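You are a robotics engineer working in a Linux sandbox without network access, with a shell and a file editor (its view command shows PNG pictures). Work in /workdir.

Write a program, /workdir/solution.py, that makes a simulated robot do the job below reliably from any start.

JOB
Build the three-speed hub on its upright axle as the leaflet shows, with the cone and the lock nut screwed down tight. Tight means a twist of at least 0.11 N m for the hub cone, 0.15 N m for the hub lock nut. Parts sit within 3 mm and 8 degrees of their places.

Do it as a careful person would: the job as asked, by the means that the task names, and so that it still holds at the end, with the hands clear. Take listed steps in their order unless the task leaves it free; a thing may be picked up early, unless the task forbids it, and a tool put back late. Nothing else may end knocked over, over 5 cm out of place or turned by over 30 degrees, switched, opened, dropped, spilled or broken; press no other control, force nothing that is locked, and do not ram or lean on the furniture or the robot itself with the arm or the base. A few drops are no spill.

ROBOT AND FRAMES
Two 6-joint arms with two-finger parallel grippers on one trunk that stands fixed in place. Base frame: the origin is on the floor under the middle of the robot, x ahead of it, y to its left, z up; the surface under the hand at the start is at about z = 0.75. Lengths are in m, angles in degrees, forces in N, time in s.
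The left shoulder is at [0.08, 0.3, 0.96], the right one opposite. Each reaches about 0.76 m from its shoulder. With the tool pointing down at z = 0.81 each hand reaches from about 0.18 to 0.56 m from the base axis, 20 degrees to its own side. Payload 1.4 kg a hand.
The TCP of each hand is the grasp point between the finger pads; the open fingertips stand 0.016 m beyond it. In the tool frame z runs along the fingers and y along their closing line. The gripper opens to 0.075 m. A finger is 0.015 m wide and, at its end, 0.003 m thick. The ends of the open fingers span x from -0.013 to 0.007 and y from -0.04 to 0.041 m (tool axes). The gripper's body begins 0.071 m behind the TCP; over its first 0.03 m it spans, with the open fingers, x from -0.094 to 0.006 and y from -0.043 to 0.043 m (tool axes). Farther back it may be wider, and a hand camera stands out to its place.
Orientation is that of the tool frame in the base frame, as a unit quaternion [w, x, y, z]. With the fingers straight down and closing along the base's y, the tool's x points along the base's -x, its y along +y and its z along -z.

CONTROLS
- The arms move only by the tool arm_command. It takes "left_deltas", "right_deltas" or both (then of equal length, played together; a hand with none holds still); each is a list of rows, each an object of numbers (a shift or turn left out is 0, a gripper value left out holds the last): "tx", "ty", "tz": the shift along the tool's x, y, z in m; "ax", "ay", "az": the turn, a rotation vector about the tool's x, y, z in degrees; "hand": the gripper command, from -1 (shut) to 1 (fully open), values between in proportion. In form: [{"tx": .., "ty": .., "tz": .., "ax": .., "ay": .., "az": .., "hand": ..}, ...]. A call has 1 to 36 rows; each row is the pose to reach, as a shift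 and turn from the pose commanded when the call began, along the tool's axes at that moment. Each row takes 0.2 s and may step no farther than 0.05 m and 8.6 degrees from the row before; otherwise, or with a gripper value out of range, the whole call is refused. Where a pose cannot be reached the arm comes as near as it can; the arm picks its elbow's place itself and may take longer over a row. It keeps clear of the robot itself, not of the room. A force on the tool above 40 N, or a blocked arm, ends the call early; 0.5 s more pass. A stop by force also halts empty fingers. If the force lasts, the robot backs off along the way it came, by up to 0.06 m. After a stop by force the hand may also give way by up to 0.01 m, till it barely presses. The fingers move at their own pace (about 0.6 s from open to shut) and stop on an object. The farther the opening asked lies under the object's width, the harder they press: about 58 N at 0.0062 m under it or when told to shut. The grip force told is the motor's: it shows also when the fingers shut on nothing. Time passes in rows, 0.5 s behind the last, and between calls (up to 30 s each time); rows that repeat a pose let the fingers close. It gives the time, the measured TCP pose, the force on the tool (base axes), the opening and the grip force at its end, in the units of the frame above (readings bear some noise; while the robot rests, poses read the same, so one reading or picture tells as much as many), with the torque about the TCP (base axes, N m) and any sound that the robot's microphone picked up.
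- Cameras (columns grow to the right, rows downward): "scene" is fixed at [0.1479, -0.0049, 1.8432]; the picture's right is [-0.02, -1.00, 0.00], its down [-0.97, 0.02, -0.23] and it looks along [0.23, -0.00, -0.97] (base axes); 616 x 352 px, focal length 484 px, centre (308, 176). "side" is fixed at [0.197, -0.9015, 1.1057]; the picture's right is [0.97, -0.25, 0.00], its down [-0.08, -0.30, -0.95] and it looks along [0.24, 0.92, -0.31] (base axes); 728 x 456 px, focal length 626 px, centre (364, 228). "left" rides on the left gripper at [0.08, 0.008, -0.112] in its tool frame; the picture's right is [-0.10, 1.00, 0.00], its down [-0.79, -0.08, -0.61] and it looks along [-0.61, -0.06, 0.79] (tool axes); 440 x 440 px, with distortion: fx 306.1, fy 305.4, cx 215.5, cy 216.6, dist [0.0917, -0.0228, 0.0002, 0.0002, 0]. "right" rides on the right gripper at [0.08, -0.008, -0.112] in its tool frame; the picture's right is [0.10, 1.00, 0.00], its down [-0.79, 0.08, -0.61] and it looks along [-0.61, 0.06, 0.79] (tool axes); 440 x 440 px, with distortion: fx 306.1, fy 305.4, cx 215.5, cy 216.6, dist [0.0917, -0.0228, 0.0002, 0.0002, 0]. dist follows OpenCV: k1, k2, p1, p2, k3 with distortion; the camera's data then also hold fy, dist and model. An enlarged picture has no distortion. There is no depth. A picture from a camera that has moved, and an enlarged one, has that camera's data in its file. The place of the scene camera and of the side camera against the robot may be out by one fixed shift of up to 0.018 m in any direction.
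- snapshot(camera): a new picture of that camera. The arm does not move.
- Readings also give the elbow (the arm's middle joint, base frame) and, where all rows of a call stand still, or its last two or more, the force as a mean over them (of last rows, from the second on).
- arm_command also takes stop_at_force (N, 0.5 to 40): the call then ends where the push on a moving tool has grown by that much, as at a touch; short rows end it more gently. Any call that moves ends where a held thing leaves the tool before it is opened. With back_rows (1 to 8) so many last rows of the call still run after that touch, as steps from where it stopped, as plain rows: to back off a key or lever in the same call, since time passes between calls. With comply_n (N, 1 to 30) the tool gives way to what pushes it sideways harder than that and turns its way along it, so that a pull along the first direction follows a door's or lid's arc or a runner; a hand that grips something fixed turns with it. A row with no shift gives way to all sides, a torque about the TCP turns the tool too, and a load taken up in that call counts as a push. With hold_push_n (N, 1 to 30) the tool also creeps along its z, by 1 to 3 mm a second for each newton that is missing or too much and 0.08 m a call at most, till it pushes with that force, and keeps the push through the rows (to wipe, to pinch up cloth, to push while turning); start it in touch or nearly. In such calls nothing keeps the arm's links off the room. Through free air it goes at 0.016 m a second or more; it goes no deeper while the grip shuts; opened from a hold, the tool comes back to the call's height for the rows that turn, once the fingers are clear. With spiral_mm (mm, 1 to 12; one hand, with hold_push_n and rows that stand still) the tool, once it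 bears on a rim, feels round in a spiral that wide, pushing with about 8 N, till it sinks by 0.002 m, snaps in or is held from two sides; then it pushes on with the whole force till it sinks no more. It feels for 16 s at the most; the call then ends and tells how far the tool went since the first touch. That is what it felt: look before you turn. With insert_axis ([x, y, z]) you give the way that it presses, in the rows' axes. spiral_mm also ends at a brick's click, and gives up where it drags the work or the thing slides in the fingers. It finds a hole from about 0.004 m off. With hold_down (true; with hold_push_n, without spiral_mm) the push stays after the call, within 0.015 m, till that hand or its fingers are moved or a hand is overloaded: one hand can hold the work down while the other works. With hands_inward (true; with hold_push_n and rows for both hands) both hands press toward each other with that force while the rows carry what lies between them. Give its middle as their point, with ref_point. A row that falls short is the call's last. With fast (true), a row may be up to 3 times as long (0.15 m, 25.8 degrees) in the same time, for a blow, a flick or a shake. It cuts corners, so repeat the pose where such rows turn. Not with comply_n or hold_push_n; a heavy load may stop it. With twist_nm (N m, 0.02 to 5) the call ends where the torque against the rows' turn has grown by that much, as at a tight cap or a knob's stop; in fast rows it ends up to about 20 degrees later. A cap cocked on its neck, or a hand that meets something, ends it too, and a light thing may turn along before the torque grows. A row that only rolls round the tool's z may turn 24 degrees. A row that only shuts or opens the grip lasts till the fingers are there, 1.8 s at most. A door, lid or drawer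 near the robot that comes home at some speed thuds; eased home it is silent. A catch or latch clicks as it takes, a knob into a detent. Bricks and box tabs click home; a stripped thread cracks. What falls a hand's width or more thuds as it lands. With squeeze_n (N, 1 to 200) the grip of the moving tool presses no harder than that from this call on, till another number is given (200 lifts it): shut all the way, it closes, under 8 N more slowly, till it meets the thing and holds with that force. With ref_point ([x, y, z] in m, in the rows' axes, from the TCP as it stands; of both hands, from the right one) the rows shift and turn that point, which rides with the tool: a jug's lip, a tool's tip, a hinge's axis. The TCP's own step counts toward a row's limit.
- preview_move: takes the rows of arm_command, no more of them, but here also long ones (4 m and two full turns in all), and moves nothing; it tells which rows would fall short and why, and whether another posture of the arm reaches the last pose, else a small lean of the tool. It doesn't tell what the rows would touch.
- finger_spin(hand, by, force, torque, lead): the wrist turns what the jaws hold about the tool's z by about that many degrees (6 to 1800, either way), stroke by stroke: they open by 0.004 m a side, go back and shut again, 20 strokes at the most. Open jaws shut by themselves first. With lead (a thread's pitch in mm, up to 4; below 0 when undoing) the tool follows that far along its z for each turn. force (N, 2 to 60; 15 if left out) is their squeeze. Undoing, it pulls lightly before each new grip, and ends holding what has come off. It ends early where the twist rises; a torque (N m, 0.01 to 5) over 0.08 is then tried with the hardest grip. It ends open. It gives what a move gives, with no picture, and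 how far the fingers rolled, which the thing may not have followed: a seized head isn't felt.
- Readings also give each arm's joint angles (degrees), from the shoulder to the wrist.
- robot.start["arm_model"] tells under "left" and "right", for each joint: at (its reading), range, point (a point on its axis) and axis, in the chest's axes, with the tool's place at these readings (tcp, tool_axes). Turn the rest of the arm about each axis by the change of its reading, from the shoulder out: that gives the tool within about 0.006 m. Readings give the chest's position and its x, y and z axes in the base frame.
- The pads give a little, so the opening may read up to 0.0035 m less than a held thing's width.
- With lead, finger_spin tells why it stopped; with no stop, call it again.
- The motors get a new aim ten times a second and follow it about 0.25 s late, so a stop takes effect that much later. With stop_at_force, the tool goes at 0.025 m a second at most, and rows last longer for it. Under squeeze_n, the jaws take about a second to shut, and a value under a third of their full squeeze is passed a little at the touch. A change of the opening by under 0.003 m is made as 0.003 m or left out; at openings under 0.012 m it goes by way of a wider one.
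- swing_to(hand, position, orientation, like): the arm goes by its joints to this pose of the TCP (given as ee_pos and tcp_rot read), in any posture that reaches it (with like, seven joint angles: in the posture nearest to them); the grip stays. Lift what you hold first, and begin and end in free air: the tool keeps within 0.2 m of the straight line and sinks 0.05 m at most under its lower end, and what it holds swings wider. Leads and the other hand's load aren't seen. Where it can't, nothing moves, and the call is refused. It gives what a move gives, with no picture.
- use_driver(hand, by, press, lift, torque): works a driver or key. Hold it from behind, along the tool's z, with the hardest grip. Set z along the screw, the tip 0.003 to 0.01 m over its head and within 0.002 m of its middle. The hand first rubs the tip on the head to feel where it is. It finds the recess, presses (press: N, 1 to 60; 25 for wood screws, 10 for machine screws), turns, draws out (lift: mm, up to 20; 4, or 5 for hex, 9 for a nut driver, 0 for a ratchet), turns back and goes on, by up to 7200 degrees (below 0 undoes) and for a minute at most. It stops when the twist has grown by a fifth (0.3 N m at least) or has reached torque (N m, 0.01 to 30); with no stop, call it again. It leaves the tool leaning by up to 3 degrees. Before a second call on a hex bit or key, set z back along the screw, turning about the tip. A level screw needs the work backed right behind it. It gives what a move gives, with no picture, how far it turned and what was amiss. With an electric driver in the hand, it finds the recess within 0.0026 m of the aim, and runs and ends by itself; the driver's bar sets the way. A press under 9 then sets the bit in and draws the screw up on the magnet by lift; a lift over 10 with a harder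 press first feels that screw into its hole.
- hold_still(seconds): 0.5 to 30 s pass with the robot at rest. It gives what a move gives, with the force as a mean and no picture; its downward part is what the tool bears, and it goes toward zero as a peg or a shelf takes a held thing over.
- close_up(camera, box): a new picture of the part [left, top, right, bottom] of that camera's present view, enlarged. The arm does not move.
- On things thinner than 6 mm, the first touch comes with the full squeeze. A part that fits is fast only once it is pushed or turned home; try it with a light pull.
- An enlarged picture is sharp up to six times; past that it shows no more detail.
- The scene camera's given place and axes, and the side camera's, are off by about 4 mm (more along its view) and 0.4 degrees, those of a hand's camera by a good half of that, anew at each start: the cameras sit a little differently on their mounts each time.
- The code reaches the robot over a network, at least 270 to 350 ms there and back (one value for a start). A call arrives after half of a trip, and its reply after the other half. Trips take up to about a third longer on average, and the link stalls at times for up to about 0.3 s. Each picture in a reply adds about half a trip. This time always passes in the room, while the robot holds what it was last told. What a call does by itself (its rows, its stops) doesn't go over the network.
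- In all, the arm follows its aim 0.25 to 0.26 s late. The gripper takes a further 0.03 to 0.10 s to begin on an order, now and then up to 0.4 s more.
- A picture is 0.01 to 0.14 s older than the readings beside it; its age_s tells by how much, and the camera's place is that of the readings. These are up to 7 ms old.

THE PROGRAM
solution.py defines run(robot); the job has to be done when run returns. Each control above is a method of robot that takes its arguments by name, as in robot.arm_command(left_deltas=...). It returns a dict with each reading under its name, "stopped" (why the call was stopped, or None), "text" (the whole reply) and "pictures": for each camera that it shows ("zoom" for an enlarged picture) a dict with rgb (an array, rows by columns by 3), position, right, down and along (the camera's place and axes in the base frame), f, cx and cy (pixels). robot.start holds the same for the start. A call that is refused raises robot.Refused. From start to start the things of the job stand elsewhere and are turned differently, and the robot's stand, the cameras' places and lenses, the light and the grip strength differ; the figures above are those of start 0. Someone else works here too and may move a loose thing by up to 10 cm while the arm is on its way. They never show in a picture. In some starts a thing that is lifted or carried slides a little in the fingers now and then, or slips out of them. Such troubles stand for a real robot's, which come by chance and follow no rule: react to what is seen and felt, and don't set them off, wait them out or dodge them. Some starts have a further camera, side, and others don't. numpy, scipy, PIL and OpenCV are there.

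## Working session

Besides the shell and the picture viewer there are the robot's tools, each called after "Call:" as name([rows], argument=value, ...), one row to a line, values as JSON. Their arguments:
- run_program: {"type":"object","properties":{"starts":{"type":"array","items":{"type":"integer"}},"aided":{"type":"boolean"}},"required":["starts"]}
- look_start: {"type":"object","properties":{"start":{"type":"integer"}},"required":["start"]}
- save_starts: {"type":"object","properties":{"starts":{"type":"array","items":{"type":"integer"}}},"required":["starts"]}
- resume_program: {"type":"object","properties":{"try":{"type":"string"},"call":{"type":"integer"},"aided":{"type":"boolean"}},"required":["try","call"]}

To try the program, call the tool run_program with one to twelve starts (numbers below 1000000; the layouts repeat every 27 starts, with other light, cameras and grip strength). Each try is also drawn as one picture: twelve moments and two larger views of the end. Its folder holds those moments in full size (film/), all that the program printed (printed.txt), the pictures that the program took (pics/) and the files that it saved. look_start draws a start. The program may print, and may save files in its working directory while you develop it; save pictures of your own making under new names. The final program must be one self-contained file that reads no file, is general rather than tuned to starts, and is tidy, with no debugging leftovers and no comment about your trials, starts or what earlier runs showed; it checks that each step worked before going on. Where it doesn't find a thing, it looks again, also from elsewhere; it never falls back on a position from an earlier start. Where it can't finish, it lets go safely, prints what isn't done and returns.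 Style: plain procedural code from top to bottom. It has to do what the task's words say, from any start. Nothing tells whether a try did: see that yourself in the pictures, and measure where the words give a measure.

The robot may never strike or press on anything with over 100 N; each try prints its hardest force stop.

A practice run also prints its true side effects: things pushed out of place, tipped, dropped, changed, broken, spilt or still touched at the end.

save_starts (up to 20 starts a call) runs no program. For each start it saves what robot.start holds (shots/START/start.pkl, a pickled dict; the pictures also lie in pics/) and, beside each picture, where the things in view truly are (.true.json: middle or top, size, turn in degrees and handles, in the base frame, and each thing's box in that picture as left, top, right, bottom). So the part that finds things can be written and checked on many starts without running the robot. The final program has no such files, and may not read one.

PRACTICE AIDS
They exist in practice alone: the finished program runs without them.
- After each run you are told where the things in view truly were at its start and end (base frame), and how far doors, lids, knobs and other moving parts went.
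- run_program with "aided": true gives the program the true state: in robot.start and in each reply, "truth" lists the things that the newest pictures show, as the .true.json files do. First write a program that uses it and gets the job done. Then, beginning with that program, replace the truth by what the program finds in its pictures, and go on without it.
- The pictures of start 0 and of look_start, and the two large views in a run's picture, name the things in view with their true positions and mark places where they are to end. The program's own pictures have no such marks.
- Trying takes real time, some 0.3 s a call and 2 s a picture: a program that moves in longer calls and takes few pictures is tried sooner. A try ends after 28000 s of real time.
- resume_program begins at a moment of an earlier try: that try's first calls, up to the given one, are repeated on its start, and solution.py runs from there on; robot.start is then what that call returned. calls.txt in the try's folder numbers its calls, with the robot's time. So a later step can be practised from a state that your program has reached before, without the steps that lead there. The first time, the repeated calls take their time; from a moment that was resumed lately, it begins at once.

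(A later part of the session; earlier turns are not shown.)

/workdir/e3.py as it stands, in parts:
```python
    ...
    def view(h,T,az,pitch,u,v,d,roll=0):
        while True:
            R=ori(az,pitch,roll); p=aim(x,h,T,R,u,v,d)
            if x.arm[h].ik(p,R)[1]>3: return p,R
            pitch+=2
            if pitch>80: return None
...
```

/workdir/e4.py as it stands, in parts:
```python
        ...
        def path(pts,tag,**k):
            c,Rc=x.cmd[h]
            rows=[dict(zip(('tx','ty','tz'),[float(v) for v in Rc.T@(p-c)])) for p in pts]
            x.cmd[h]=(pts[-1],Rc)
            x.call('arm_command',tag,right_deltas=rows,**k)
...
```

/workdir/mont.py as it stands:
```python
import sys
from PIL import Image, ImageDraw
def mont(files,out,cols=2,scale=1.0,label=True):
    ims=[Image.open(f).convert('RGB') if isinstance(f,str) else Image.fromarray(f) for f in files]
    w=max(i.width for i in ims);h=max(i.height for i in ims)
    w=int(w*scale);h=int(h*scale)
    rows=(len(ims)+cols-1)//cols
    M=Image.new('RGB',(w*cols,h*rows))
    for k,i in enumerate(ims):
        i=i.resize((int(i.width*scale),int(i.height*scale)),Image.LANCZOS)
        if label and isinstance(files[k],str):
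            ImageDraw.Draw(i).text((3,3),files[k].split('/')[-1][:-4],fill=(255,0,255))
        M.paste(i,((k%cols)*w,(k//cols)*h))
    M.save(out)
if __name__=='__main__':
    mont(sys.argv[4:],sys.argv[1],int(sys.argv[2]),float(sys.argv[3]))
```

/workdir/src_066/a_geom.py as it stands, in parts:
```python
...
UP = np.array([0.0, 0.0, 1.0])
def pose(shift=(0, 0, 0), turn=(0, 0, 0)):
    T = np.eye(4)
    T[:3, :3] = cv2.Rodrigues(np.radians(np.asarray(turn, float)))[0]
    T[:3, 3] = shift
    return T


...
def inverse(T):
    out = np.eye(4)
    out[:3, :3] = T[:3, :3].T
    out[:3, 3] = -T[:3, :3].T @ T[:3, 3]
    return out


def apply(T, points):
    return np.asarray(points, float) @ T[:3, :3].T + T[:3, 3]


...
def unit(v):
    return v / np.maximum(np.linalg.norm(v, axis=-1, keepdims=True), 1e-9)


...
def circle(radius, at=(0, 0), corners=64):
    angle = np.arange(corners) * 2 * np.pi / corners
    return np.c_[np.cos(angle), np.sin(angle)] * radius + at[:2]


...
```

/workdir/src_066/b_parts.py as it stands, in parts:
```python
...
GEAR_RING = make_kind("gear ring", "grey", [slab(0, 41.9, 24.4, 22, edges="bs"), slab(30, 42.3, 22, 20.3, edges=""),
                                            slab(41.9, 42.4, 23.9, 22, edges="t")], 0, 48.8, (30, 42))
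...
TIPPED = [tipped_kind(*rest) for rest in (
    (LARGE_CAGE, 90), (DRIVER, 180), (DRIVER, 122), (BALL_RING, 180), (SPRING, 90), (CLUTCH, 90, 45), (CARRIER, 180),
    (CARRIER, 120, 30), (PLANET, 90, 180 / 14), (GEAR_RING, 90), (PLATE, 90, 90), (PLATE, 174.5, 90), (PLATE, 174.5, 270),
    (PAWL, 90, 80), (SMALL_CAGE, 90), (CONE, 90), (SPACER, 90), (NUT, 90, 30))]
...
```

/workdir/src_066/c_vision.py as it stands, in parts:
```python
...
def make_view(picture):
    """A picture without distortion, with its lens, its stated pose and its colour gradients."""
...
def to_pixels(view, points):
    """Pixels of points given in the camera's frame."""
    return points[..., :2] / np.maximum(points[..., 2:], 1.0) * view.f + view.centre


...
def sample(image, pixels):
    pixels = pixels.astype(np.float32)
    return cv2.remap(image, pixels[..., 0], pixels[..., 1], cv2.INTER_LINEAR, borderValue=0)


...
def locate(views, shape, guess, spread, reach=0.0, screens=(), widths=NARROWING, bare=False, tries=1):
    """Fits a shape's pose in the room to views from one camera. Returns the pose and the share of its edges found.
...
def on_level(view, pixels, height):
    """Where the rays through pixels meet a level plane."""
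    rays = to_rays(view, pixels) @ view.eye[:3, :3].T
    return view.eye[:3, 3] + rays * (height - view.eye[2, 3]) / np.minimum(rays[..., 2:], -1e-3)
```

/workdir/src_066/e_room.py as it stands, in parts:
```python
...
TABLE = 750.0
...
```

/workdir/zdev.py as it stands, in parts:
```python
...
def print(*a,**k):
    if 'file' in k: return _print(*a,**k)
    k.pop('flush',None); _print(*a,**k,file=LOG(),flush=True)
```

```bash
cd /workdir && cat src/c_vision.py; head -30 t76.py; cat zdev.py | head -120
```

```text
# ---------------------------------------------------------------- pictures

NARROWING = (1.0, 0.5, 0.25, 0.12)


def make_view(picture):
    """A picture without distortion, with its lens, its stated pose and its colour gradients."""
    rgb, f, centre = picture["rgb"], picture["f"], np.array([picture["cx"], picture["cy"]]) - 0.5
    if "dist" in picture:
        lens = np.array([[f, 0, centre[0]], [0, picture["fy"], centre[1]], [0, 0, 1]])
        plain = np.array([[f, 0, centre[0]], [0, f, centre[1]], [0, 0, 1]])
        maps = cv2.initUndistortRectifyMap(lens, np.asarray(picture["dist"], float), None, plain, rgb.shape[1::-1], cv2.CV_32FC1)
        rgb = cv2.remap(rgb, *maps, cv2.INTER_LINEAR, borderMode=cv2.BORDER_REPLICATE)
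    stated = np.eye(4)
    stated[:3, :3] = Rotation.from_matrix(np.c_[picture["right"], picture["down"], picture["along"]]).as_matrix()
    stated[:3, 3] = np.asarray(picture["position"]) * 1000
    tone = np.log(cv2.GaussianBlur(rgb.astype(np.float32), (0, 0), 0.9) + 20)
    grey = tone.mean(2, keepdims=True)
    tone = grey + 2.0 * (tone - grey)
    slopes = [cv2.Sobel(tone, cv2.CV_32F, *d, ksize=3) / 8 for d in ((1, 0), (0, 1))]
    tensor = np.dstack([(slopes[0] * slopes[0]).mean(2), (slopes[0] * slopes[1]).mean(2), (slopes[1] * slopes[1]).mean(2)])
    return SimpleNamespace(rgb=rgb, f=f, centre=centre, stated=stated, tensor=tensor)


def to_pixels(view, points):
    """Pixels of points given in the camera's frame."""
    return points[..., :2] / np.maximum(points[..., 2:], 1.0) * view.f + view.centre


def to_rays(view, pixels):
    flat = (np.asarray(pixels, float) - view.centre) / view.f
    return np.concatenate([flat, np.ones(flat.shape[:-1] + (1,))], -1)


def sample(image, pixels):
    pixels = pixels.astype(np.float32)
    return cv2.remap(image, pixels[..., 0], pixels[..., 1], cv2.INTER_LINEAR, borderValue=0)


def edge_strength(view, pixels, normals):
    """0 to 1: how clearly an edge runs across the normals at the pixels (points by samples)."""
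    xx, xy, yy = np.moveaxis(sample(view.tensor, pixels), -1, 0)
    nx, ny = normals[:, :1].astype(np.float32), normals[:, 1:].astype(np.float32)
    across = xx * nx * nx + 2 * xy * nx * ny + yy * ny * ny
    return np.sqrt(np.maximum(across - 3 * (xx + yy - across), 0))


def covered(screen, points, eye):
    """Which points are out of sight behind a screen: a shape, or a tuple of convex solids."""
    if isinstance(screen, tuple):
        return np.any([behind(solid, points, eye) for solid in screen], 0)
    return hidden(screen, points, eye)


def visible_edges(view, shape, T, screens=(), gap=3.0):
    """Edge points of a shape at pose T (camera frame) that are in the picture and behind none of the screens."""
    eye = inverse(T)[:3, 3]
    depth = max(apply(T, (0, 0, (shape[0]["low"] + shape[-1]["high"]) / 2))[2], 50)
    points, directions = edge_points(shape, eye, gap * depth / view.f)
    pixels = to_pixels(view, apply(T, points))
    keep = ((pixels > 3) & (pixels < np.array(view.rgb.shape[1::-1]) - 4)).all(1)
    points, directions = points[keep], directions[keep]
    for screen, S in ((shape, T),) + tuple(screens):
        keep = ~covered(screen, apply(inverse(S) @ T, points), inverse(S)[:3, 3])
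        points, directions = points[keep], directions[keep]
    return points, directions


def trace(view, T, points, directions):
    """Pixels and unit normals of edge points."""
    pixels = to_pixels(view, apply(T, points))
    along = unit(to_pixels(view, apply(T, points + 0.01 * directions)) - pixels)
    return pixels, np.c_[-along[:, 1], along[:, 0]]


def shift_scores(view, pixels, normals, reach):
    """How well edge points lie on edges when shifted on a square grid from -reach to reach pixels; and the grid's line."""
    keep = np.linspace(0, len(pixels) - 1, min(len(pixels), 300)).astype(int)
    grid = np.linspace(-reach, reach, 2 * int(np.clip(reach, 1, 24)) + 1)
    soft = SimpleNamespace(tensor=cv2.GaussianBlur(view.tensor, (0, 0), 0.6 * (grid[1] - grid[0])))
    strength = edge_strength(soft, pixels[keep, None] + np.stack(np.meshgrid(grid, grid), -1).reshape(-1, 2), normals[keep])
    return (strength / (strength + 0.02)).mean(0).reshape(len(grid), -1), grid


def peaks(score, most):
    """The indices of an array's highest local maxima."""
    tops = np.argwhere(score == ndimage.maximum_filter(score, 5))
    return tops[np.argsort(-score[tuple(tops.T)])[:most]]


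def best_shifts(view, pixels, normals, reach, most):
    """The shifts in the picture, within reach pixels, that lay the edge points best on edges."""
    score, grid = shift_scores(view, pixels, normals, reach)
    return grid[peaks(score * (1 - 0.1 * (grid ** 2 + grid[:, None] ** 2) / reach ** 2), most)[:, ::-1]]


def edge_score(view, shape, T, screens=()):
    """0 to 1: how well a shape at pose T (camera frame) lies near edges."""
    points, directions = visible_edges(view, shape, T, screens, 6)
    if len(points) < 5:
        return 0.0
    return edge_offsets(view, *trace(view, T, points, directions), max(1.0, 0.6 * view.f / T[2, 3]))[1].mean()


def edge_offsets(view, pixels, normals, width):
    """For each point: how far along its normal the edges within about width pixels lie, and how clear they are."""
    along = np.arange(-np.ceil(2.5 * width) - 1, np.ceil(2.5 * width) + 1.1, 0.5)
    strength = edge_strength(view, pixels[:, None] + along[:, None] * normals[:, None], normals)
    left, mid, right = strength[:, :-2], strength[:, 1:-1], strength[:, 2:]
    peak = (mid > left) & (mid >= right)
    place = along[1:-1] + 0.25 * (right - left) / np.maximum(2 * mid - left - right, 1e-6) * peak
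    weight = peak * mid ** 2 / (mid ** 2 + 0.02 ** 2) * np.exp(-0.5 * (place / width) ** 2)
    total = weight.sum(1) + 1e-9
    return (weight * place).sum(1) / total, np.minimum(total, 1)


def fit_edges(layout, spread, start=None, widths=NARROWING):
    """Fits parameters so that shapes lie on the edges of pictures.

    layout(x) lists (view, shape, pose in the camera's frame, screens); spread is how far each parameter may be
    from zero; widths are the millimetres within which edges count, stage by stage.
    Returns the parameters, their covariance, and for each entry the share of its edges that was found.
    """
    spread = np.asarray(spread, float)
    x = np.zeros(len(spread)) if start is None else np.array(start, float)
    for stage, window in enumerate(widths):
        if stage < 2:
            edges = [visible_edges(*entry) for entry in layout(x)]
        for _ in range(4):
            entries = layout(x)
            moved = [layout(x + step) for step in np.eye(len(x)) * 1e-3]
            information, pull, found = np.diag(spread ** -2.0), -x / spread ** 2, []
            for k, ((view, _, T, _), (points, directions)) in enumerate(zip(entries, edges)):
                if len(points) < 5:
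                    found.append(0.0)
                    continue
                pixels, normals = trace(view, T, points, directions)
                width = max(1.0, window * view.f / apply(T, points.mean(0))[2])
                offsets, weight = edge_offsets(view, pixels, normals, width)
                shifts = np.array([to_pixels(view, apply(other[k][2], points)) - pixels for other in moved])
                slope = (shifts * normals).sum(2) * 1e3
                found.append(weight.mean())
                weight = weight * 0.5 / width ** 2
                information += (slope * weight) @ slope.T
                pull += (slope * weight) @ offsets
            x = x + np.linalg.solve(information, pull)
    return x, np.linalg.inv(information), found



def refit_shifted(layout, spread, fit, first, reach):
    """Tries a fit anew with the three shifts from parameter first on searched within reach, as it may have caught wrong edges."""
    x, line = fit[0], np.linspace(-reach, reach, 25)
    moves = np.stack(np.meshgrid(line, line, line, indexing="ij"), -1)
    moved, total, trust = [layout(x + step) for step in np.eye(len(x))[first:first + 3]], np.zeros(moves.shape[:3]), []
    for k, (view, shape, T, screens) in enumerate(layout(x)):
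        points, directions = visible_edges(view, shape, T, screens)
        trust.append(min(len(points) / 90, 1) ** 2)
        if len(points) >= 10 and not np.allclose(moved[0][k][2], T):
            middle = points.mean(0)
            slope = np.array([to_pixels(view, apply(other[k][2], middle)) for other in moved]) - to_pixels(view, apply(T, middle))
            score, grid = shift_scores(view, *trace(view, T, points, directions), reach * view.f / apply(T, middle)[2])
            cells = np.moveaxis((moves @ slope - grid[0]) / (grid[1] - grid[0]), -1, 0)[::-1]
            total += trust[k] * ndimage.map_coordinates(score, cells, order=1)
    for move in line[peaks(total * (1 - 0.1 * (moves ** 2).sum(-1) / reach ** 2), 2)]:
        if np.linalg.norm(move) > 0.9:
            other = fit_edges(layout, spread, x + move @ np.eye(len(x))[first:first + 3])
            fit = other if np.dot(trust, other[2]) > np.dot(trust, fit[2]) + 0.04 else fit
    return fit


def locate(views, shape, guess, spread, reach=0.0, screens=(), widths=NARROWING, bare=False, tries=1):
    """Fits a shape's pose in the room to views from one camera. Returns the pose and the share of its edges found.

    spread is how far the guess may be out (three shifts, three turns), reach how many millimetres to search round it.
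    screens are other things, as (shape, pose in the room); unless bare, the camera's own gripper hides things too.
    With several tries, the guess itself is the first of them, and each is also fitted narrowly, which keeps it off nearby edges.
    """
    seen = [(view, inverse(view.eye)) for view in views]
    covers = [[(other, back @ T) for other, T in screens] + ([] if bare else [view.hand]) for view, back in seen]
    spread, starts = np.asarray(spread, float), [] if reach and tries == 1 else [np.zeros(6)]
    if reach:
        view, back = seen[0]
        points, directions = visible_edges(view, shape, back @ guess, covers[0])
        if len(points) < 10:
            return guess, 0.0
        middle = apply(guess, points.mean(0))
        slope = (to_pixels(view, apply(back, middle + np.diag(spread[:3]))) - to_pixels(view, apply(back, middle))).T
        within = reach * view.f / apply(back, middle)[2]
        shifts = best_shifts(view, *trace(view, back @ guess, points, directions), within, tries - len(starts))
        starts += [np.r_[spread[:3] * np.linalg.lstsq(slope, shift, rcond=None)[0], 0, 0, 0] for shift in shifts]

    def layout(x):
        return [(view, shape, back @ nudged(guess, x), cover) for (view, back), cover in zip(seen, covers)]

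    plans = [(start, widths) for start in starts[:2]] + [(start, widths[1:]) for start in starts if tries > 1]
    fits = [fit_edges(layout, spread, *plan) for plan in plans]
    x, _, found = max(fits, key=lambda fit: np.mean(fit[2]) - 0.01 * np.linalg.norm(fit[0] / spread))
    return nudged(guess, x), float(np.mean(found))


def tints(view, blur=1.0):
    """For each pixel: log red over green, log green over blue, and log green."""
    tone = np.log(cv2.GaussianBlur(view.rgb.astype(np.float32), (0, 0), blur) + 6)
    return np.dstack([tone[..., 0] - tone[..., 1], tone[..., 1] - tone[..., 2], tone[..., 1]])


def on_level(view, pixels, height):
    """Where the rays through pixels meet a level plane."""
    rays = to_rays(view, pixels) @ view.eye[:3, :3].T
    return view.eye[:3, 3] + rays * (height - view.eye[2, 3]) / np.minimum(rays[..., 2:], -1e-3)
exec(open('t55.py').read().split("def dataset")[0])
def note(*a): pass
def meets_body(*a): return False
def why(job,arm,start,goal):
    solids, points = riding_solids(arm), obstacles(job, arm)
    ends = [(T, clearance(job, T, solids, points)) for T in (start, goal)]; print('ends',[round(g,1) for _,g in ends])
    lowest = min(start[2, 3], goal[2, 3]); margin,widening=(6, (0.12, 0.12, 0.004))
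    for within in (1000,330):
        for height in [lowest] + [z for z in (830, 870, 910, 950, 990, 1030) if z > lowest + 5]:
            corners = [start, lifted(arm, start, height, within), lifted(arm, goal, height, within), goal]; joints=None; out='ok'
            for leg,T in ((k,T) for k,(A, B) in enumerate(zip(corners, corners[1:])) for T in between(arm, A, B, 10, 4)):
                needed = min([margin] + [gap - 1.5 + np.linalg.norm((T - end)[:3, 3] * widening) for end, gap in ends])
                _, joints, spare = command_for(arm, T, joints); c=clearance(job, T, solids, points)
                if spare < 0.5 or c < needed:
                    L=apply(inverse(T),points); D=np.array([distance_to(s,L) for s in solids]); i,j=np.unravel_index(D.argmin(),D.shape)
                    out='leg %d at %s spare %.1f gap %.1f need %.1f solid %d pt %s'%(leg,T[:3,3].round(),spare,c,needed,i,points[j].round()); break
            print(' ',within,round(height),out)
def parked(job):
    for a in job.arms: a.aim=parking_pose(a); a.read=command_for(a,a.aim)[0]
def hold_it(job,arm,part,grip,pitch,low,rise=24):
    hold=hold_of(part.kind,grip,pitch,low); arm.aim=raised(part.pose@hold,rise); arm.read=command_for(arm,arm.aim)[0]
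    arm.held=part; arm.grip=inverse(hold); arm.hold=hold; arm.width=width_of(part.kind,grip); arm.opening=0
if __name__=='__main__':
    job=restore(R(),'runs/040_start153/cp_0.pkl'); job.tried=[]; parked(job); arm=job.arms[1]
    nut=lying(job,NUT)[0]; arm.width=arm.opening=22
    for gap,low in ((4,0),(2.5,0),(1.5,0),(4,5.4),(2.5,5.4),(1.5,5.4)):
        print('  ',gap,low,[(k.arm.side[0],k.pitch,k.grip,round(k.cost,1)) for k in picks(job,nut,gap,low)])
    why(job,arm,arm.aim,raised(nut.pose@hold_of(NUT,300,10,5.4),18.5))
    nut.pose=pose((3.1,-7.3,0))@nut.pose; hold_it(job,arm,nut,60,-10,5.4)
    sp=free_spots(job,nut)[0]; at=pose((*sp,TABLE),(0,0,bearing(arm,sp)-yaw_of(arm.hold))); print(sp)

# ======== development harness
import pickle, time, os, traceback
np.set_printoptions(precision=2, suppress=True, linewidth=200)
class Tap:
    def __init__(s, robot):
        s.r = robot; s.start = robot.start; s.Refused = robot.Refused; s.n = 0; s.t = robot.start.get('t', 0); s.wall = 0; s.log = []
    def __getattr__(s, name):
        f = getattr(s.r, name)
        def call(**k):
            t = time.time(); s.n += 1
            r = f(**k); s.wall += time.time() - t; s.t = r.get('t', s.t)
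            if 'truth' in r and r['truth']: s.truth = r['truth']
            extra = [l for l in r['text'].split('\n') if any(w in l for w in ('sound', 'reach', 'heard', 'click', 'thud', 'crack', 'left the'))]
            if (r['stopped'] or extra) and name != 'preview_move': print('   [call %d %s] stopped=%s %s' % (s.n, name, r['stopped'], extra))
            return r
        return call
def new_job(robot):
    job = SimpleNamespace(arms=[make_arm(robot, s) for s in ('right', 'left')], parts=[], fixed_points=np.zeros((0, 3)), walls=TRUNK+(convex(box((-400,2000),(400,2000),(0,2000))),), leaflet=(), table=np.zeros((2,2)), foot=None, tried=[], stand=None, sightings=[])
    return job
def slim(view): return dict(rgb=view.rgb, f=view.f, centre=view.centre, stated=view.stated, eye=view.eye, tool=view.tool, side=view.arm.side, width=view.arm.width, mount=view.arm.mount)
NAMES={'large hub ball cage':LARGE_CAGE,'sprocket driver':DRIVER,'brass ball ring':BALL_RING,'red clutch spring':SPRING,'sliding clutch':CLUTCH,'planet carrier':CARRIER,'planet gear':PLANET,'toothed gear ring':GEAR_RING,'pawl plate':PLATE,'blue pawl':PAWL,'hub shell':SHELL,'small hub ball cage':SMALL_CAGE,'hub cone':CONE,'green axle spacer':SPACER,'hub lock nut':NUT}
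def fat(d):
    S=d['stated']; v=make_view(dict(rgb=d['rgb'],f=d['f'],cx=d['centre'][0]+.5,cy=d['centre'][1]+.5,right=S[:3,0],down=S[:3,1],along=S[:3,2],position=S[:3,3]/1000))
    v.eye=d['eye']; v.tool=d['tool']; v.hand=(gripper_solids(d['width'],0.8),inverse(d['mount'])); v.side=d['side']; v.arm=SimpleNamespace(width=d['width'],mount=d['mount'],side=d['side']); return v
NOTE=dict(n=0,robot=None,first=(np.zeros(3),))
def overlay(view,items,s=1,cols=((255,0,255),(0,255,255),(255,255,0),(0,255,0))):
    im=(255*(view.rgb/255.)**0.8).astype(np.uint8)
    for k,(shape,T,scr) in enumerate(items):
        p,d=visible_edges(view,shape,T,scr)
        for u in to_pixels(view,apply(T,p)).round().astype(int): im[u[1],u[0]]=cols[k%4]
    return im
PEND=[]
def note(tag,*a):
    if tag=='checkpoint': return checkpoint(a[0],str(a[1]))
    if tag=='+': PEND.append(a[0]); return
    if tag=='first': NOTE['first']=a; return
    if tag=='steer': a=(*PEND,*a)
    if tag=='lower': a=(*a,*PEND)
    PEND.clear()
    r=NOTE['robot']; n=r.n if r else 0
    if tag in('look','hand','anchor'):
        arm,view,kind,seen,found,d=a
        cv2.imwrite(f'n{n:04d}_{tag}.jpg',overlay(view,[(kind.shape,inverse(view.eye)@seen,[view.hand])])[...,::-1]); a=(arm.side,kind.name,round(found,2),d)
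    if tag=='peek':
        arm=a[0]; v=close_up(arm,tool_now(arm)[:3,3],90); cv2.imwrite(f'n{n:04d}_peek.jpg',v.rgb[...,::-1]); a=(tool_now(arm)[:3,3].round(1),arm.aim[:3,3].round(1),arm.width,arm.reply[arm.side+'_grasp_force'],arm.reply[arm.side+'_force'])
    if tag=='hub':
        cv2.imwrite(f'n{n:04d}_{tag}.jpg',overlay(a[0][0][0],[q[1:] for q in a[0]])[...,::-1]); a=a[1:]
    if tag=='measure':
        E,x,f=a; h=len(E)//2
        cv2.imwrite(f'n{n:04d}_{tag}.jpg',np.hstack([overlay(e[0][0],[q[1:] for q in e]) for e in (E[:h],E[h:])])[...,::-1]); a=(x.round(1),f)+(('REFIT from',*NOTE['first']) if len(x)>6 and np.abs(NOTE['first'][0]-x[6:9]).max()>.01 else ())
    if tag=='identify':
        view,parts=a
        cv2.imwrite(f'n{n:04d}_{tag}{len(os.listdir("."))}.jpg',overlay(view,[(p.kind.shape,inverse(view.eye)@p.pose,[]) for p in parts[:1]])[...,::-1]); a=['%s %.2f |'%(p.kind.name,p.score) for p in parts[:2]]
    if tag=='scan':
        job,view,wood,looked,unknown=a
        m=np.dstack([wood*150+unknown*100,wood*120+taken_cells(job)*100,(looked&~wood)*200]).astype(np.uint8)[::-1,::-1]
        m=cv2.resize(m,None,fx=3,fy=3,interpolation=cv2.INTER_NEAREST)[:438]; im=view.rgb.copy(); im[known_pixels(job,view,5)]//=2
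        cv2.imwrite(f'n{n:04d}_{tag}.jpg',np.hstack([im[:438],m])[...,::-1]); pickle.dump((slim(view),view.arm.grey),open(f'n{n:04d}_scan.pkl','wb'))
        a=(view.arm.side,view.tool[:3,3].round(),round(pitch_of(view.tool)),job.table.ravel(),[l.corners[:4].mean(0).round() for l in job.leaflet],int(unknown.sum()))
    import re
    t=' '.join(str(round(v,2) if isinstance(v,float) else v) for v in a); t=re.sub(r' +',' ',t).replace('[ ','[').replace(' ]',']')
    print(n,round(r.t) if r else 0,tag,t,file=LOG(),flush=True)
def checkpoint(job,name):
    r=job.arms[0].robot; kinds=[p.kind for p in job.parts]
    for a in job.arms: a.robot=None; a.reply={k:v for k,v in a.reply.items() if k!='pictures'}
    for p in job.parts: p.kind=p.kind.name
    pickle.dump((job,r.n,{k:v for k,v in r.start.items()}),open(f'cp_{name}.pkl','wb'))
    for a in job.arms: a.robot=r
    for p,k in zip(job.parts,kinds): p.kind=k
    print('CHECKPOINT',name,'call',r.n,'t',r.t,flush=True)
def restore(robot,path):
    job,robot.n,robot.start=pickle.load(open(path,'rb'))
    for a in job.arms: a.robot=robot; a.hold=getattr(a,'hold',None)
    job.fixed_points=apply(job.stand,STAND_POINTS)
    for p in job.parts:
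        p.kind=[k for k in ORDER+TIPPED if k.name==p.kind][0]
        if p.seat is not None: p.seat=min(PINNED[p.kind.name][1],key=lambda S:np.abs(S-p.seat).sum())
    return job

_LOG=[]
def LOG():
    if not _LOG: _LOG.append(open('log.txt','w'))
    return _LOG[0]
_print=print
def print(*a,**k):
    if 'file' in k: return _print(*a,**k)
    k.pop('flush',None); _print(*a,**k,file=LOG(),flush=True)
```

```bash
cd /workdir && grep -a "look .* \(tipped \)\?gear ring" runs/06[17]_*/log.txt | awk '{print $1,$4,$5,$6,$7,$8}' | tr '\n' ';' | cut -c1-3500; echo; grep -a -l "tipped gear ring 0.[5-9]" runs/0[4-6]*/log.txt; ls runs/067_start310/pics | head -5; ls runs/067_start310/pics | wc -l
```

```text
runs/061_start487/log.txt:630 right gear ring 0.75 [0.9;runs/061_start487/log.txt:636 right gear ring 0.76 [1.22;runs/061_start488/log.txt:692 left gear ring 0.76 [1.02;runs/061_start488/log.txt:697 left gear ring 0.76 [-1.12;runs/061_start488/log.txt:700 left gear ring 0.76 [0.05;runs/061_start503/log.txt:605 right gear ring 0.78 [1.78;runs/061_start503/log.txt:610 right gear ring 0.78 [-0.21;runs/061_start503/log.txt:614 right gear ring 0.8 [-0.35;runs/061_start504/log.txt:1046 left gear ring 0.76 [1.21;runs/061_start504/log.txt:1050 left gear ring 0.72 [-0.33;runs/061_start505/log.txt:676 right gear ring 0.66 [1.4;runs/061_start505/log.txt:681 right gear ring 0.68 [-0.18;runs/061_start506/log.txt:676 right gear ring 0.75 [-1.27;runs/061_start506/log.txt:681 right gear ring 0.76 [1.18;runs/061_start506/log.txt:683 right gear ring 0.76 [0.04;runs/061_start507/log.txt:621 right gear ring 0.8 [1.74;runs/061_start507/log.txt:625 right gear ring 0.72 [0.12;runs/061_start508/log.txt:666 right gear ring 0.8 [-0.54;runs/061_start508/log.txt:674 right gear ring 0.79 [-0.47;runs/061_start508/log.txt:678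 right gear ring 0.8 [0.46;runs/061_start509/log.txt:833 left gear ring 0.75 [2.18;runs/061_start509/log.txt:837 left gear ring 0.75 [-0.23;runs/061_start509/log.txt:841 left gear ring 0.75 [-0.22;runs/061_start509/log.txt:844 left gear ring 0.74 [-0.18;runs/061_start511/log.txt:691 right gear ring 0.16 [35.22;runs/061_start511/log.txt:703 right gear ring 0.77 [0.86;runs/061_start511/log.txt:708 right gear ring 0.73 [0.3;runs/061_start511/log.txt:711 right gear ring 0.74 [0.29;runs/061_start512/log.txt:688 right gear ring 0.76 [2.04;runs/061_start512/log.txt:693 right gear ring 0.75 [0.1;runs/067_start300/log.txt:737 right gear ring 0.79 [1.22;runs/067_start300/log.txt:743 right gear ring 0.76 [-0.58;runs/067_start300/log.txt:746 right gear ring 0.76 [-0.28;runs/067_start301/log.txt:727 left gear ring 0.75 [-0.43;runs/067_start301/log.txt:730 left gear ring 0.76 [-0.27;runs/067_start302/log.txt:621 left gear ring 0.84 [-0.53;runs/067_start302/log.txt:627 left gear ring 0.8 [0.23;runs/067_start303/log.txt:642 right gear ring 0.77 [1.61;runs/067_start303/log.txt:646 right gear ring 0.77 [-0.39;runs/067_start304/log.txt:661 left gear ring 0.84 [1.54;runs/067_start304/log.txt:666 left gear ring 0.81 [-0.03;runs/067_start305/log.txt:745 right gear ring 0.77 [1.12;runs/067_start305/log.txt:749 right gear ring 0.75 [-0.2;runs/067_start306/log.txt:688 right gear ring 0.72 [-0.64;runs/067_start306/log.txt:692 right gear ring 0.74 [0.87;runs/067_start306/log.txt:695 right gear ring 0.76 [0.4;runs/067_start306/log.txt:759 right gear ring 0.68 [-2.31;runs/067_start306/log.txt:764 right gear ring 0.6 [0.06;runs/067_start306/log.txt:777 right gear ring 0.62 [0.63;runs/067_start306/log.txt:787 left gear ring 0.79 [1.4;runs/067_start306/log.txt:792 left gear ring 0.77 [0.61;runs/067_start307/log.txt:637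 left gear ring 0.81 [-0.47;runs/067_start307/log.txt:641 left gear ring 0.8 [-0.12;runs/067_start310/log.txt:593 right gear ring 0.68 [2.52;runs/067_start310/log.txt:598 right gear ring 0.72 [-0.5;runs/067_start310/log.txt:600 right gear ring 0.73 [0.15;runs/067_start310/log.txt:617 right tipped gear ring 0.78;runs/067_start310/log.txt:621 right tipped gear ring 0.68;runs/067_start310/log.txt:625 right tipped gear ring 0.69;runs/067_start310/log.txt:629 right tipped gear ring 0.68;runs/067_start310/log.txt:658 right gear ring 0.74 [2.6;runs/067_start310/log.txt:6

runs/049_start324/log.txt
runs/067_start301/log.txt
runs/067_start310/log.txt
000_left.json
000_left.png
000_right.json
000_right.png
000_scene.json
868
```

```bash
cd /workdir/runs && python3 ../mont.py ../m.png 4 1 067_start310/n0593_look.jpg 067_start310/n061[0-4]_identify*.jpg 067_start310/n0617_look.jpg 067_start310/n0621_look.jpg 067_start301/n0727_look.jpg 067_start301/n0807_id*.jpg 067_start306/n0759_look.jpg 061_start505/n0676_look.jpg; grep -a "tipped gear ring 0.[5-9]" 067_start301/log.txt 049_start324/log.txt; ls 067_start310/pics | sed -n 100,110p
```

```text
067_start301/log.txt:892 1376 identify tipped gear ring 0.63 | tipped gear ring 0.63 |
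049_start324/log.txt:310 474 identify tipped gear ring 0.75 | gear ring 0.14 |
049_start324/log.txt:313 484 look right tipped gear ring 0.76 [-1.7 -0.06 -0.2 0.11 -0.1 0.62]
049_start324/log.txt:317 489 look right tipped gear ring 0.75 [0.15 0.48 0.5 0.28 -0.24 -0.94]
049_start324/log.txt:320 493 hand right tipped gear ring 0.77 [0.61 0.63 0.74 1.59 -0.37 0.43]
092_left.png
093_zoom.json
093_zoom.png
095_zoom.json
095_zoom.png
096_zoom.json
096_zoom.png
097_zoom.json
097_zoom.png
099_zoom.json
099_zoom.png
```

View /workdir/m.png

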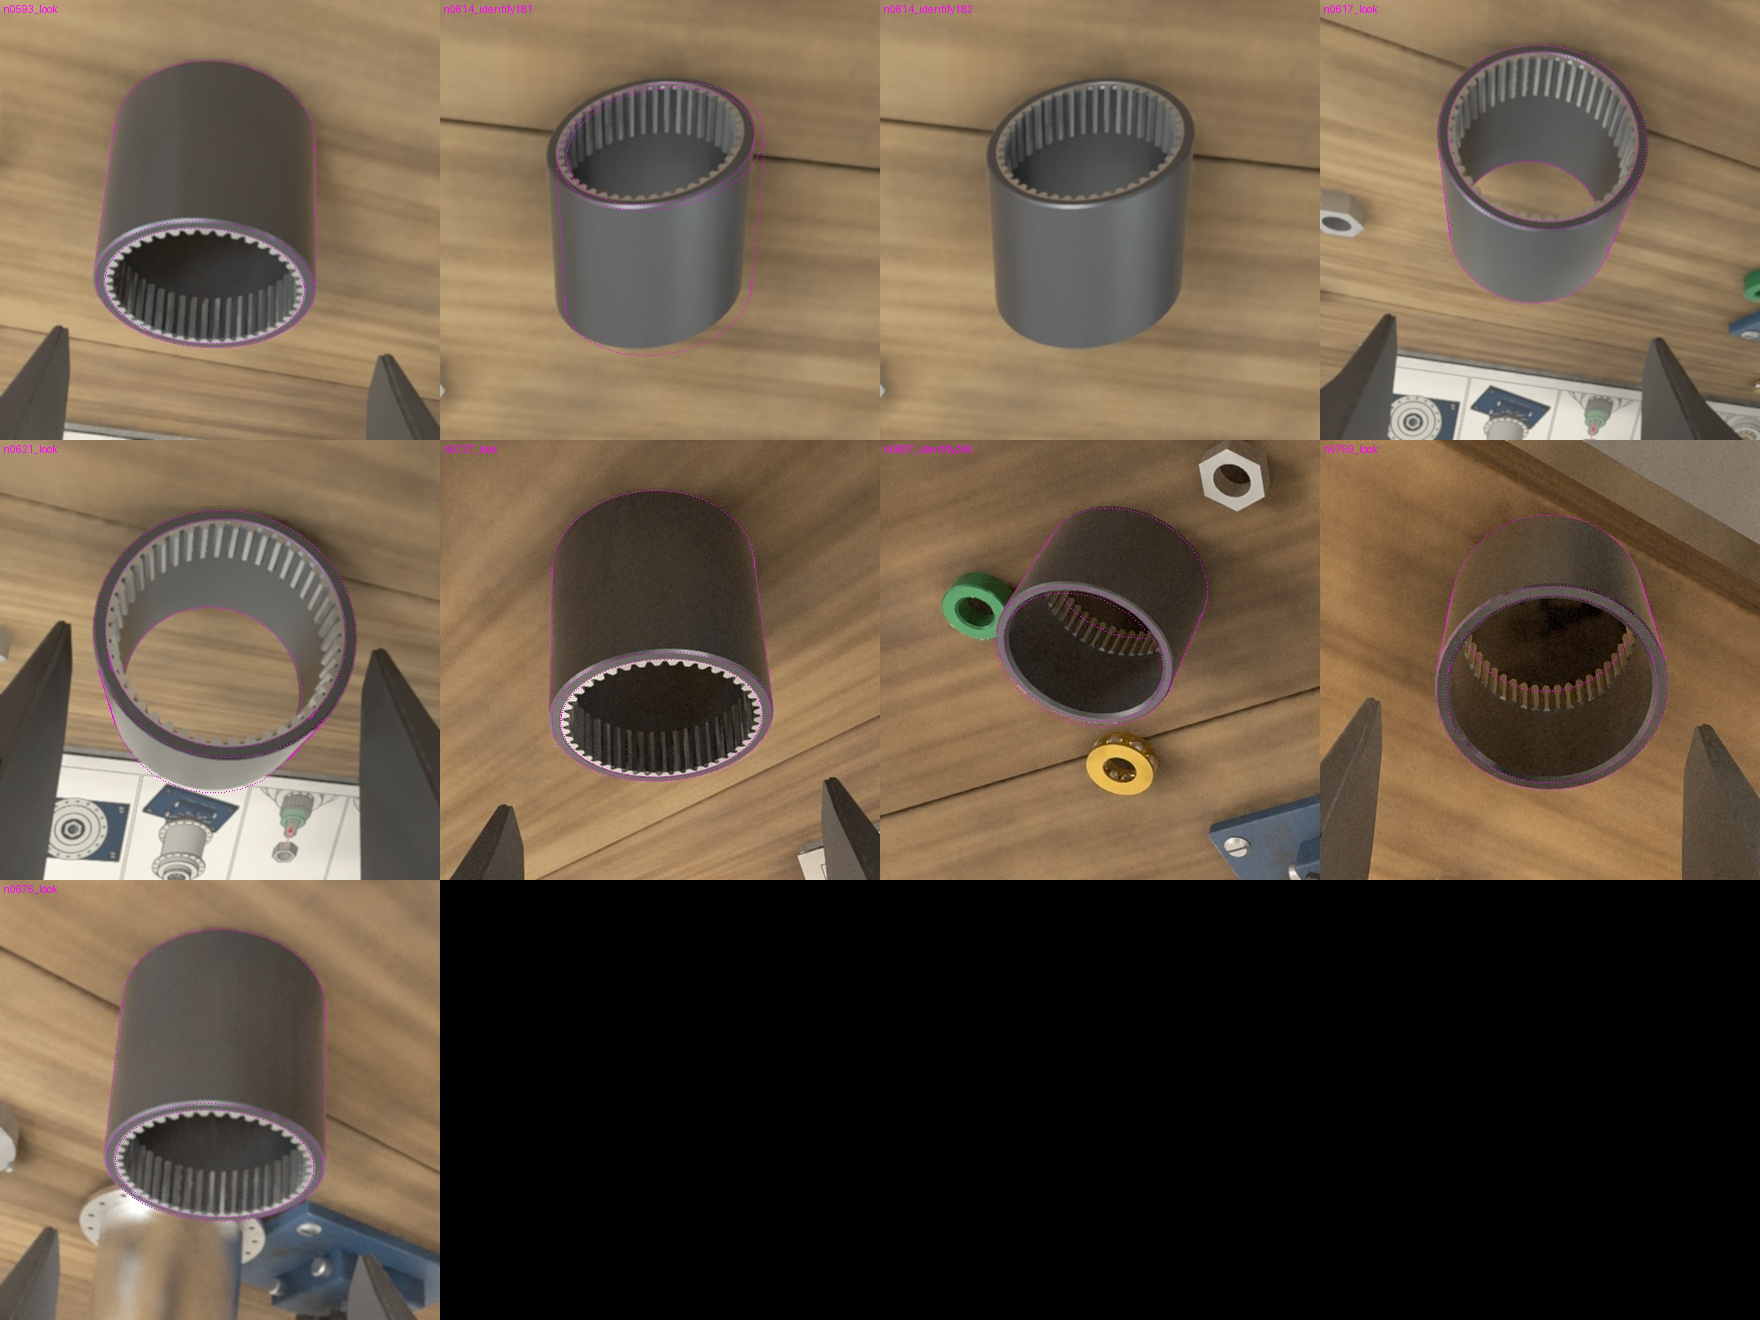

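```bash
cd /workdir && head -20 t55.py; cat > t98.py <<'EOF'
exec(open('t55.py').read().split("def dataset")[0])
def note(*a): pass
import glob,re,json,sys
from PIL import Image
from multiprocessing import Pool
SIDE=[k for k in TIPPED if k.proper is GEAR_RING][0]
def load(d,n):
    f=f'{d}/pics/{n:03d}_zoom'
    if not os.path.exists(f+'.png'): return None
    j=json.load(open(f+'.json')); j['rgb']=np.array(Image.open(f+'.png').convert('RGB'))
    for a,b in (('f','focal'),): 
        if a not in j: print(j.keys())
    v=make_view(j); v.eye=v.stated; return v
def job_(a):
    d,n,tag,tipped=a; v=load(d,n)
    if v is None: return None
    kind=SIDE if tipped else GEAR_RING
    mid=on_level(v,np.array(v.rgb.shape[1::-1])/2,TABLE+kind.height/2)*(1,1,0)+UP*TABLE
    best=max((locate([v],kind.shape,pose(mid,(0,0,yaw)),(15,15,10,4,4,5 if tipped else .01),20,bare=True,tries=3) for yaw in (range(0,180,15) if tipped else [0])),key=lambda f:f[1])
    return d,n,tag,tipped,best[1],best[0]@kind.shape[0]['frame'],v.rgb,v.f,v.centre,v.eye
if __name__=='__main__':
    A=[]
    for f in sorted(glob.glob('runs/0[3-6]*/log.txt')):
        d=os.path.dirname(f); T=open(f,errors='ignore').read(); slip='gear ring slipped' in T or 'gear ring was dropped' in T or 'tipped gear ring 0.[5-9]' in T
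        if not slip and d[5:8] not in('061','067','053','049'): continue
        for l in T.split('\n'):
            m=re.match(r'(\d+) \d+ (look \w+|identify) (tipped )?gear ring (0.[5-9])',l)
            if m: A.append((d,int(m[1]),m[2][:4],bool(m[3])))
    print(len(A))
    with Pool(8) as p: R_=[r for r in p.map(job_,A) if r]
    pickle.dump(R_,open('tmp/gear.pkl','wb')); print(len(R_))
EOF
nproc; time python3 t98.py; cat runs/067_start310/pics/093_zoom.json; grep -a -l "gear ring slipped" runs/0*/log.txt
```

```text
import sys,glob,re,json
exec(open('solution.py').read())
import builtins; print=builtins.print
class R: Refused=KeyError
def load(d,n,arm,width):
    calls=[int(l.split()[0]) for l in open(d+'/calls.txt') if 'close_up' in l or 'snapshot' in l]
    fs=sorted((f for f in os.listdir(d+'/pics') if f.endswith('png') and not f.startswith('000')),key=lambda f:int(f.split('_')[0]))
    f=d+'/pics/'+fs[calls.index(n)]
    j=json.load(open(f[:-3]+'json')); j['rgb']=cv2.imread(f)[...,::-1].copy()
    arm.width=width; return placed(arm,j)
def dataset(kind,runs):
    out=[]
    for d in runs:
        try: job=restore(R(),d+'/cp_0.pkl')
        except Exception: continue
        L=open(d+'/log.txt').read().split('\n')
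        ks=[k for k,l in enumerate(L) if f'WAY {kind.name}' in l]
        if not ks: continue
        w=L[ks[0]].split(kind.name)[1].split(); arm=[a for a in job.arms if a.side==w[0]][0]
        looks,hands=[],[]
2
212
40
{"position": [0.2078, 0.3147, 1.1159], "right": [0.1388, 0.9902, -0.0155], "down": [0.8121, -0.1048, 0.5741], "along": [0.5668, -0.0922, -0.8186], "f": 1888.8, "cx": 1154.0, "cy": 991.1, "age_s": 0.043}runs/030_start17/log.txt
runs/044_start323/log.txt
runs/045_start401/log.txt
runs/052_start432/log.txt
runs/052_start439/log.txt
runs/052_start441/log.txt
real	0m6.571s
user	0m11.109s
sys	0m0.823s
```

```bash
cd /workdir && python3 - <<'EOF'
s=open('t98.py').read()
s=s.replace("""    f=f'{d}/pics/{n:03d}_zoom'
    if not os.path.exists(f+'.png'): return None
""","""    try:
        calls=[int(l.split()[0]) for l in open(d+'/calls.txt') if 'close_up' in l or 'snapshot' in l]
        fs=sorted((f for f in os.listdir(d+'/pics') if f.endswith('png') and not f.startswith('000')),key=lambda f:int(f.split('_')[0]))
        assert len(fs)==len(calls)
        f=d+'/pics/'+fs[calls.index(n)][:-4]
    except Exception: return None
""").replace("Pool(8)","Pool(2)")
open('t98.py','w').write(s)
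EOF
time python3 t98.py; cat > t99.py <<'EOF'
exec(open('t55.py').read().split("def dataset")[0])
D=pickle.load(open('tmp/gear.pkl','rb'))
def teeth(view,T):
    eye=inverse(T)[:3,3]; top=eye[2]>21; z=42.3*top
    facing=abs(unit(eye-(0,0,z))[2])
    rim=np.c_[circle(21.2,corners=336),np.full(336,z)]
    tone=sample(np.log(view.rgb.mean(2,dtype=np.float32)+20),to_pixels(view,apply(T,rim))[None])[0]
    S=np.abs(np.fft.rfft(tone))/168
    return top,facing,S
out=[]
for d,n,tag,tipped,found,T,rgb,f,c,eye in D:
    v=SimpleNamespace(rgb=rgb,f=f,centre=c); top,facing,S=teeth(v,inverse(eye)@T)
    k=30+S[30:55].argmax()
    out.append((np.linalg.norm(S[41:44]),d[5:],n,tag,tipped,round(found,2),round(facing,2),k,round(np.linalg.norm(np.r_[S[30:39],S[46:55]])/6**.5,3),round(f/np.linalg.norm(T[:3,3]-eye[:3,3]),1)))
out.sort()
for o in out[:45]: print(round(o[0],3),*o[1:])
print(len(out),np.percentile([o[0] for o in out],[25,50,75]))
EOF
python3 t99.py
```

```text
212
205
0.002 067_start304 70 iden False 0.1 0.87 30 0.004 3.0
0.003 067_start301 892 iden True 0.74 0.0 40 0.004 5.2
0.004 053_start464 82 iden False 0.09 0.81 32 0.01 4.2
0.005 067_start301 919 iden False 0.58 0.66 37 0.008 3.1
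0.006 067_start301 887 iden False 0.56 0.77 38 0.01 3.0
0.006 053_start465 70 iden False 0.1 0.82 30 0.009 4.4
0.006 067_start306 787 look False 0.66 0.58 37 0.016 3.8
0.007 067_start306 792 look False 0.77 0.44 31 0.01 5.1
0.008 053_start473 71 iden False 0.13 0.72 32 0.016 3.9
0.009 067_start303 69 iden False 0.11 0.77 31 0.01 4.2
0.009 067_start311 674 look False 0.31 0.15 31 0.024 4.5
0.011 067_start301 831 iden False 0.61 0.65 49 0.053 3.5
0.012 053_start473 617 look False 0.33 0.16 31 0.02 4.4
0.013 067_start301 807 iden False 0.58 0.77 34 0.014 3.0
0.013 053_start475 706 look False 0.34 0.36 52 0.077 4.2
0.013 067_start306 777 look False 0.48 0.82 30 0.02 4.3
0.014 067_start301 898 iden False 0.57 0.77 38 0.011 3.0
0.015 065_start503 68 iden False 0.71 0.89 44 0.021 4.3
0.015 067_start300 72 iden False 0.09 0.77 44 0.011 4.1
0.016 067_start301 112 iden False 0.73 0.61 44 0.069 3.3
0.018 067_start310 621 look True 0.43 0.93 46 0.028 5.7
0.018 067_start301 972 iden False 0.63 0.9 47 0.026 3.9
0.019 067_start301 910 iden False 0.58 0.77 31 0.011 3.0
0.019 061_start487 97 iden False 0.7 0.83 44 0.021 3.8
0.02 065_start487 97 iden False 0.7 0.83 44 0.024 3.8
0.02 061_start503 68 iden False 0.72 0.89 44 0.022 4.3
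0.02 061_start510 116 iden False 0.7 0.69 44 0.059 3.7
0.021 052_start441 109 iden False 0.82 0.64 44 0.072 3.6
0.022 067_start306 728 iden False 0.53 0.87 32 0.02 3.2
0.023 067_start306 759 look False 0.5 0.86 32 0.023 3.8
0.023 067_start301 1045 iden False 0.54 0.77 31 0.019 3.0
0.023 061_start505 69 iden False 0.66 0.83 44 0.026 3.5
0.025 067_start308 105 iden False 0.7 0.64 44 0.046 3.4
0.026 067_start306 764 look False 0.45 0.8 36 0.025 4.9
0.027 061_start504 1046 look False 0.35 0.58 39 0.045 3.4
0.03 053_start475 712 look False 0.33 0.16 35 0.044 6.9
0.032 052_start441 679 look False 0.26 0.33 36 0.084 4.4
0.033 053_start472 68 iden False 0.67 0.85 44 0.019 4.1
0.034 052_start432 775 look False 0.69 0.53 47 0.09 5.0
0.035 045_start401 70 iden False 0.77 0.86 44 0.028 4.4
0.036 067_start310 649 iden False 0.63 0.86 44 0.02 3.8
0.041 067_start310 593 look False 0.69 0.56 44 0.027 3.8
0.041 067_start310 614 iden True 0.71 0.57 44 0.016 3.5
0.042 067_start310 658 look False 0.74 0.5 44 0.02 3.8
0.043 067_start310 617 look True 0.41 0.81 37 0.038 3.7
205 [0.05 0.09 0.18]
real	0m27.751s
user	0m43.759s
sys	0m1.938s
```

```bash
cd /workdir && sed -i 's/S\[41:44\]/S[43:46]/; s/np.r_\[S\[30:39\],S\[46:55\]\]/np.r_[S[32:41],S[48:57]]/; s/^out.sort()/out=sorted(o for o in out if o[5]>0.44)/; s/out\[:45\]/out[:30]/' t99.py && python3 t99.py; for r in 030_start17 044_start323 045_start401 052_start432 052_start439 052_start441; do echo $r $(grep -a -c CHECKPOINT runs/$r/log.txt) $(grep -a "look .*gear ring" runs/$r/log.txt | awk '{print $1}'); done
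```

```text
0.005 067_start301 892 iden True 0.74 0.0 40 0.005 5.2
0.005 067_start301 887 iden False 0.56 0.77 38 0.009 3.0
0.006 067_start306 792 look False 0.77 0.44 31 0.009 5.1
0.007 067_start301 919 iden False 0.58 0.66 37 0.009 3.1
0.009 067_start306 787 look False 0.66 0.58 37 0.017 3.8
0.013 067_start306 728 iden False 0.53 0.87 32 0.018 3.2
0.014 067_start306 777 look False 0.48 0.82 30 0.017 4.3
0.015 067_start301 898 iden False 0.57 0.77 38 0.011 3.0
0.015 067_start301 807 iden False 0.58 0.77 34 0.014 3.0
0.016 067_start301 831 iden False 0.61 0.65 49 0.05 3.5
0.018 067_start301 910 iden False 0.58 0.77 31 0.011 3.0
0.019 067_start306 764 look False 0.45 0.8 36 0.025 4.9
0.021 067_start301 1045 iden False 0.54 0.77 31 0.018 3.0
0.024 067_start306 759 look False 0.5 0.86 32 0.021 3.8
0.026 067_start301 972 iden False 0.63 0.9 47 0.026 3.9
0.089 061_start487 636 look False 0.46 0.44 41 0.087 4.7
0.092 067_start310 614 iden True 0.71 0.57 44 0.02 3.5
0.093 061_start511 711 look False 0.48 0.19 42 0.134 4.9
0.095 053_start460 935 look False 0.48 0.45 41 0.095 4.8
0.102 061_start506 681 look False 0.49 0.46 42 0.079 4.8
0.104 053_start474 722 look False 0.5 0.37 41 0.062 4.8
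0.107 067_start311 669 look False 0.48 0.44 45 0.032 3.5
0.11 067_start300 743 look False 0.48 0.45 42 0.079 4.8
0.119 067_start310 625 look True 0.75 0.93 44 0.021 5.3
0.125 067_start310 629 look True 0.74 0.93 44 0.02 5.3
0.128 067_start301 727 look False 0.53 0.58 46 0.071 3.7
0.131 045_start401 639 iden False 0.55 0.66 42 0.071 3.6
0.144 061_start487 630 look False 0.58 0.57 43 0.046 3.7
0.146 045_start401 642 look False 0.48 0.51 42 0.062 3.6
0.15 065_start487 711 look False 0.59 0.56 43 0.044 3.7
157 [0.21 0.37 0.48]
030_start17 19 622 626 643 648 652 655
044_start323 19 721 727 731 752 757
045_start401 19 623 628 642 648 652
052_start432 19 770 775 794 799 802
052_start439 19 675 678 696 700
052_start441 19 673 679 681 697 704 708 712
```

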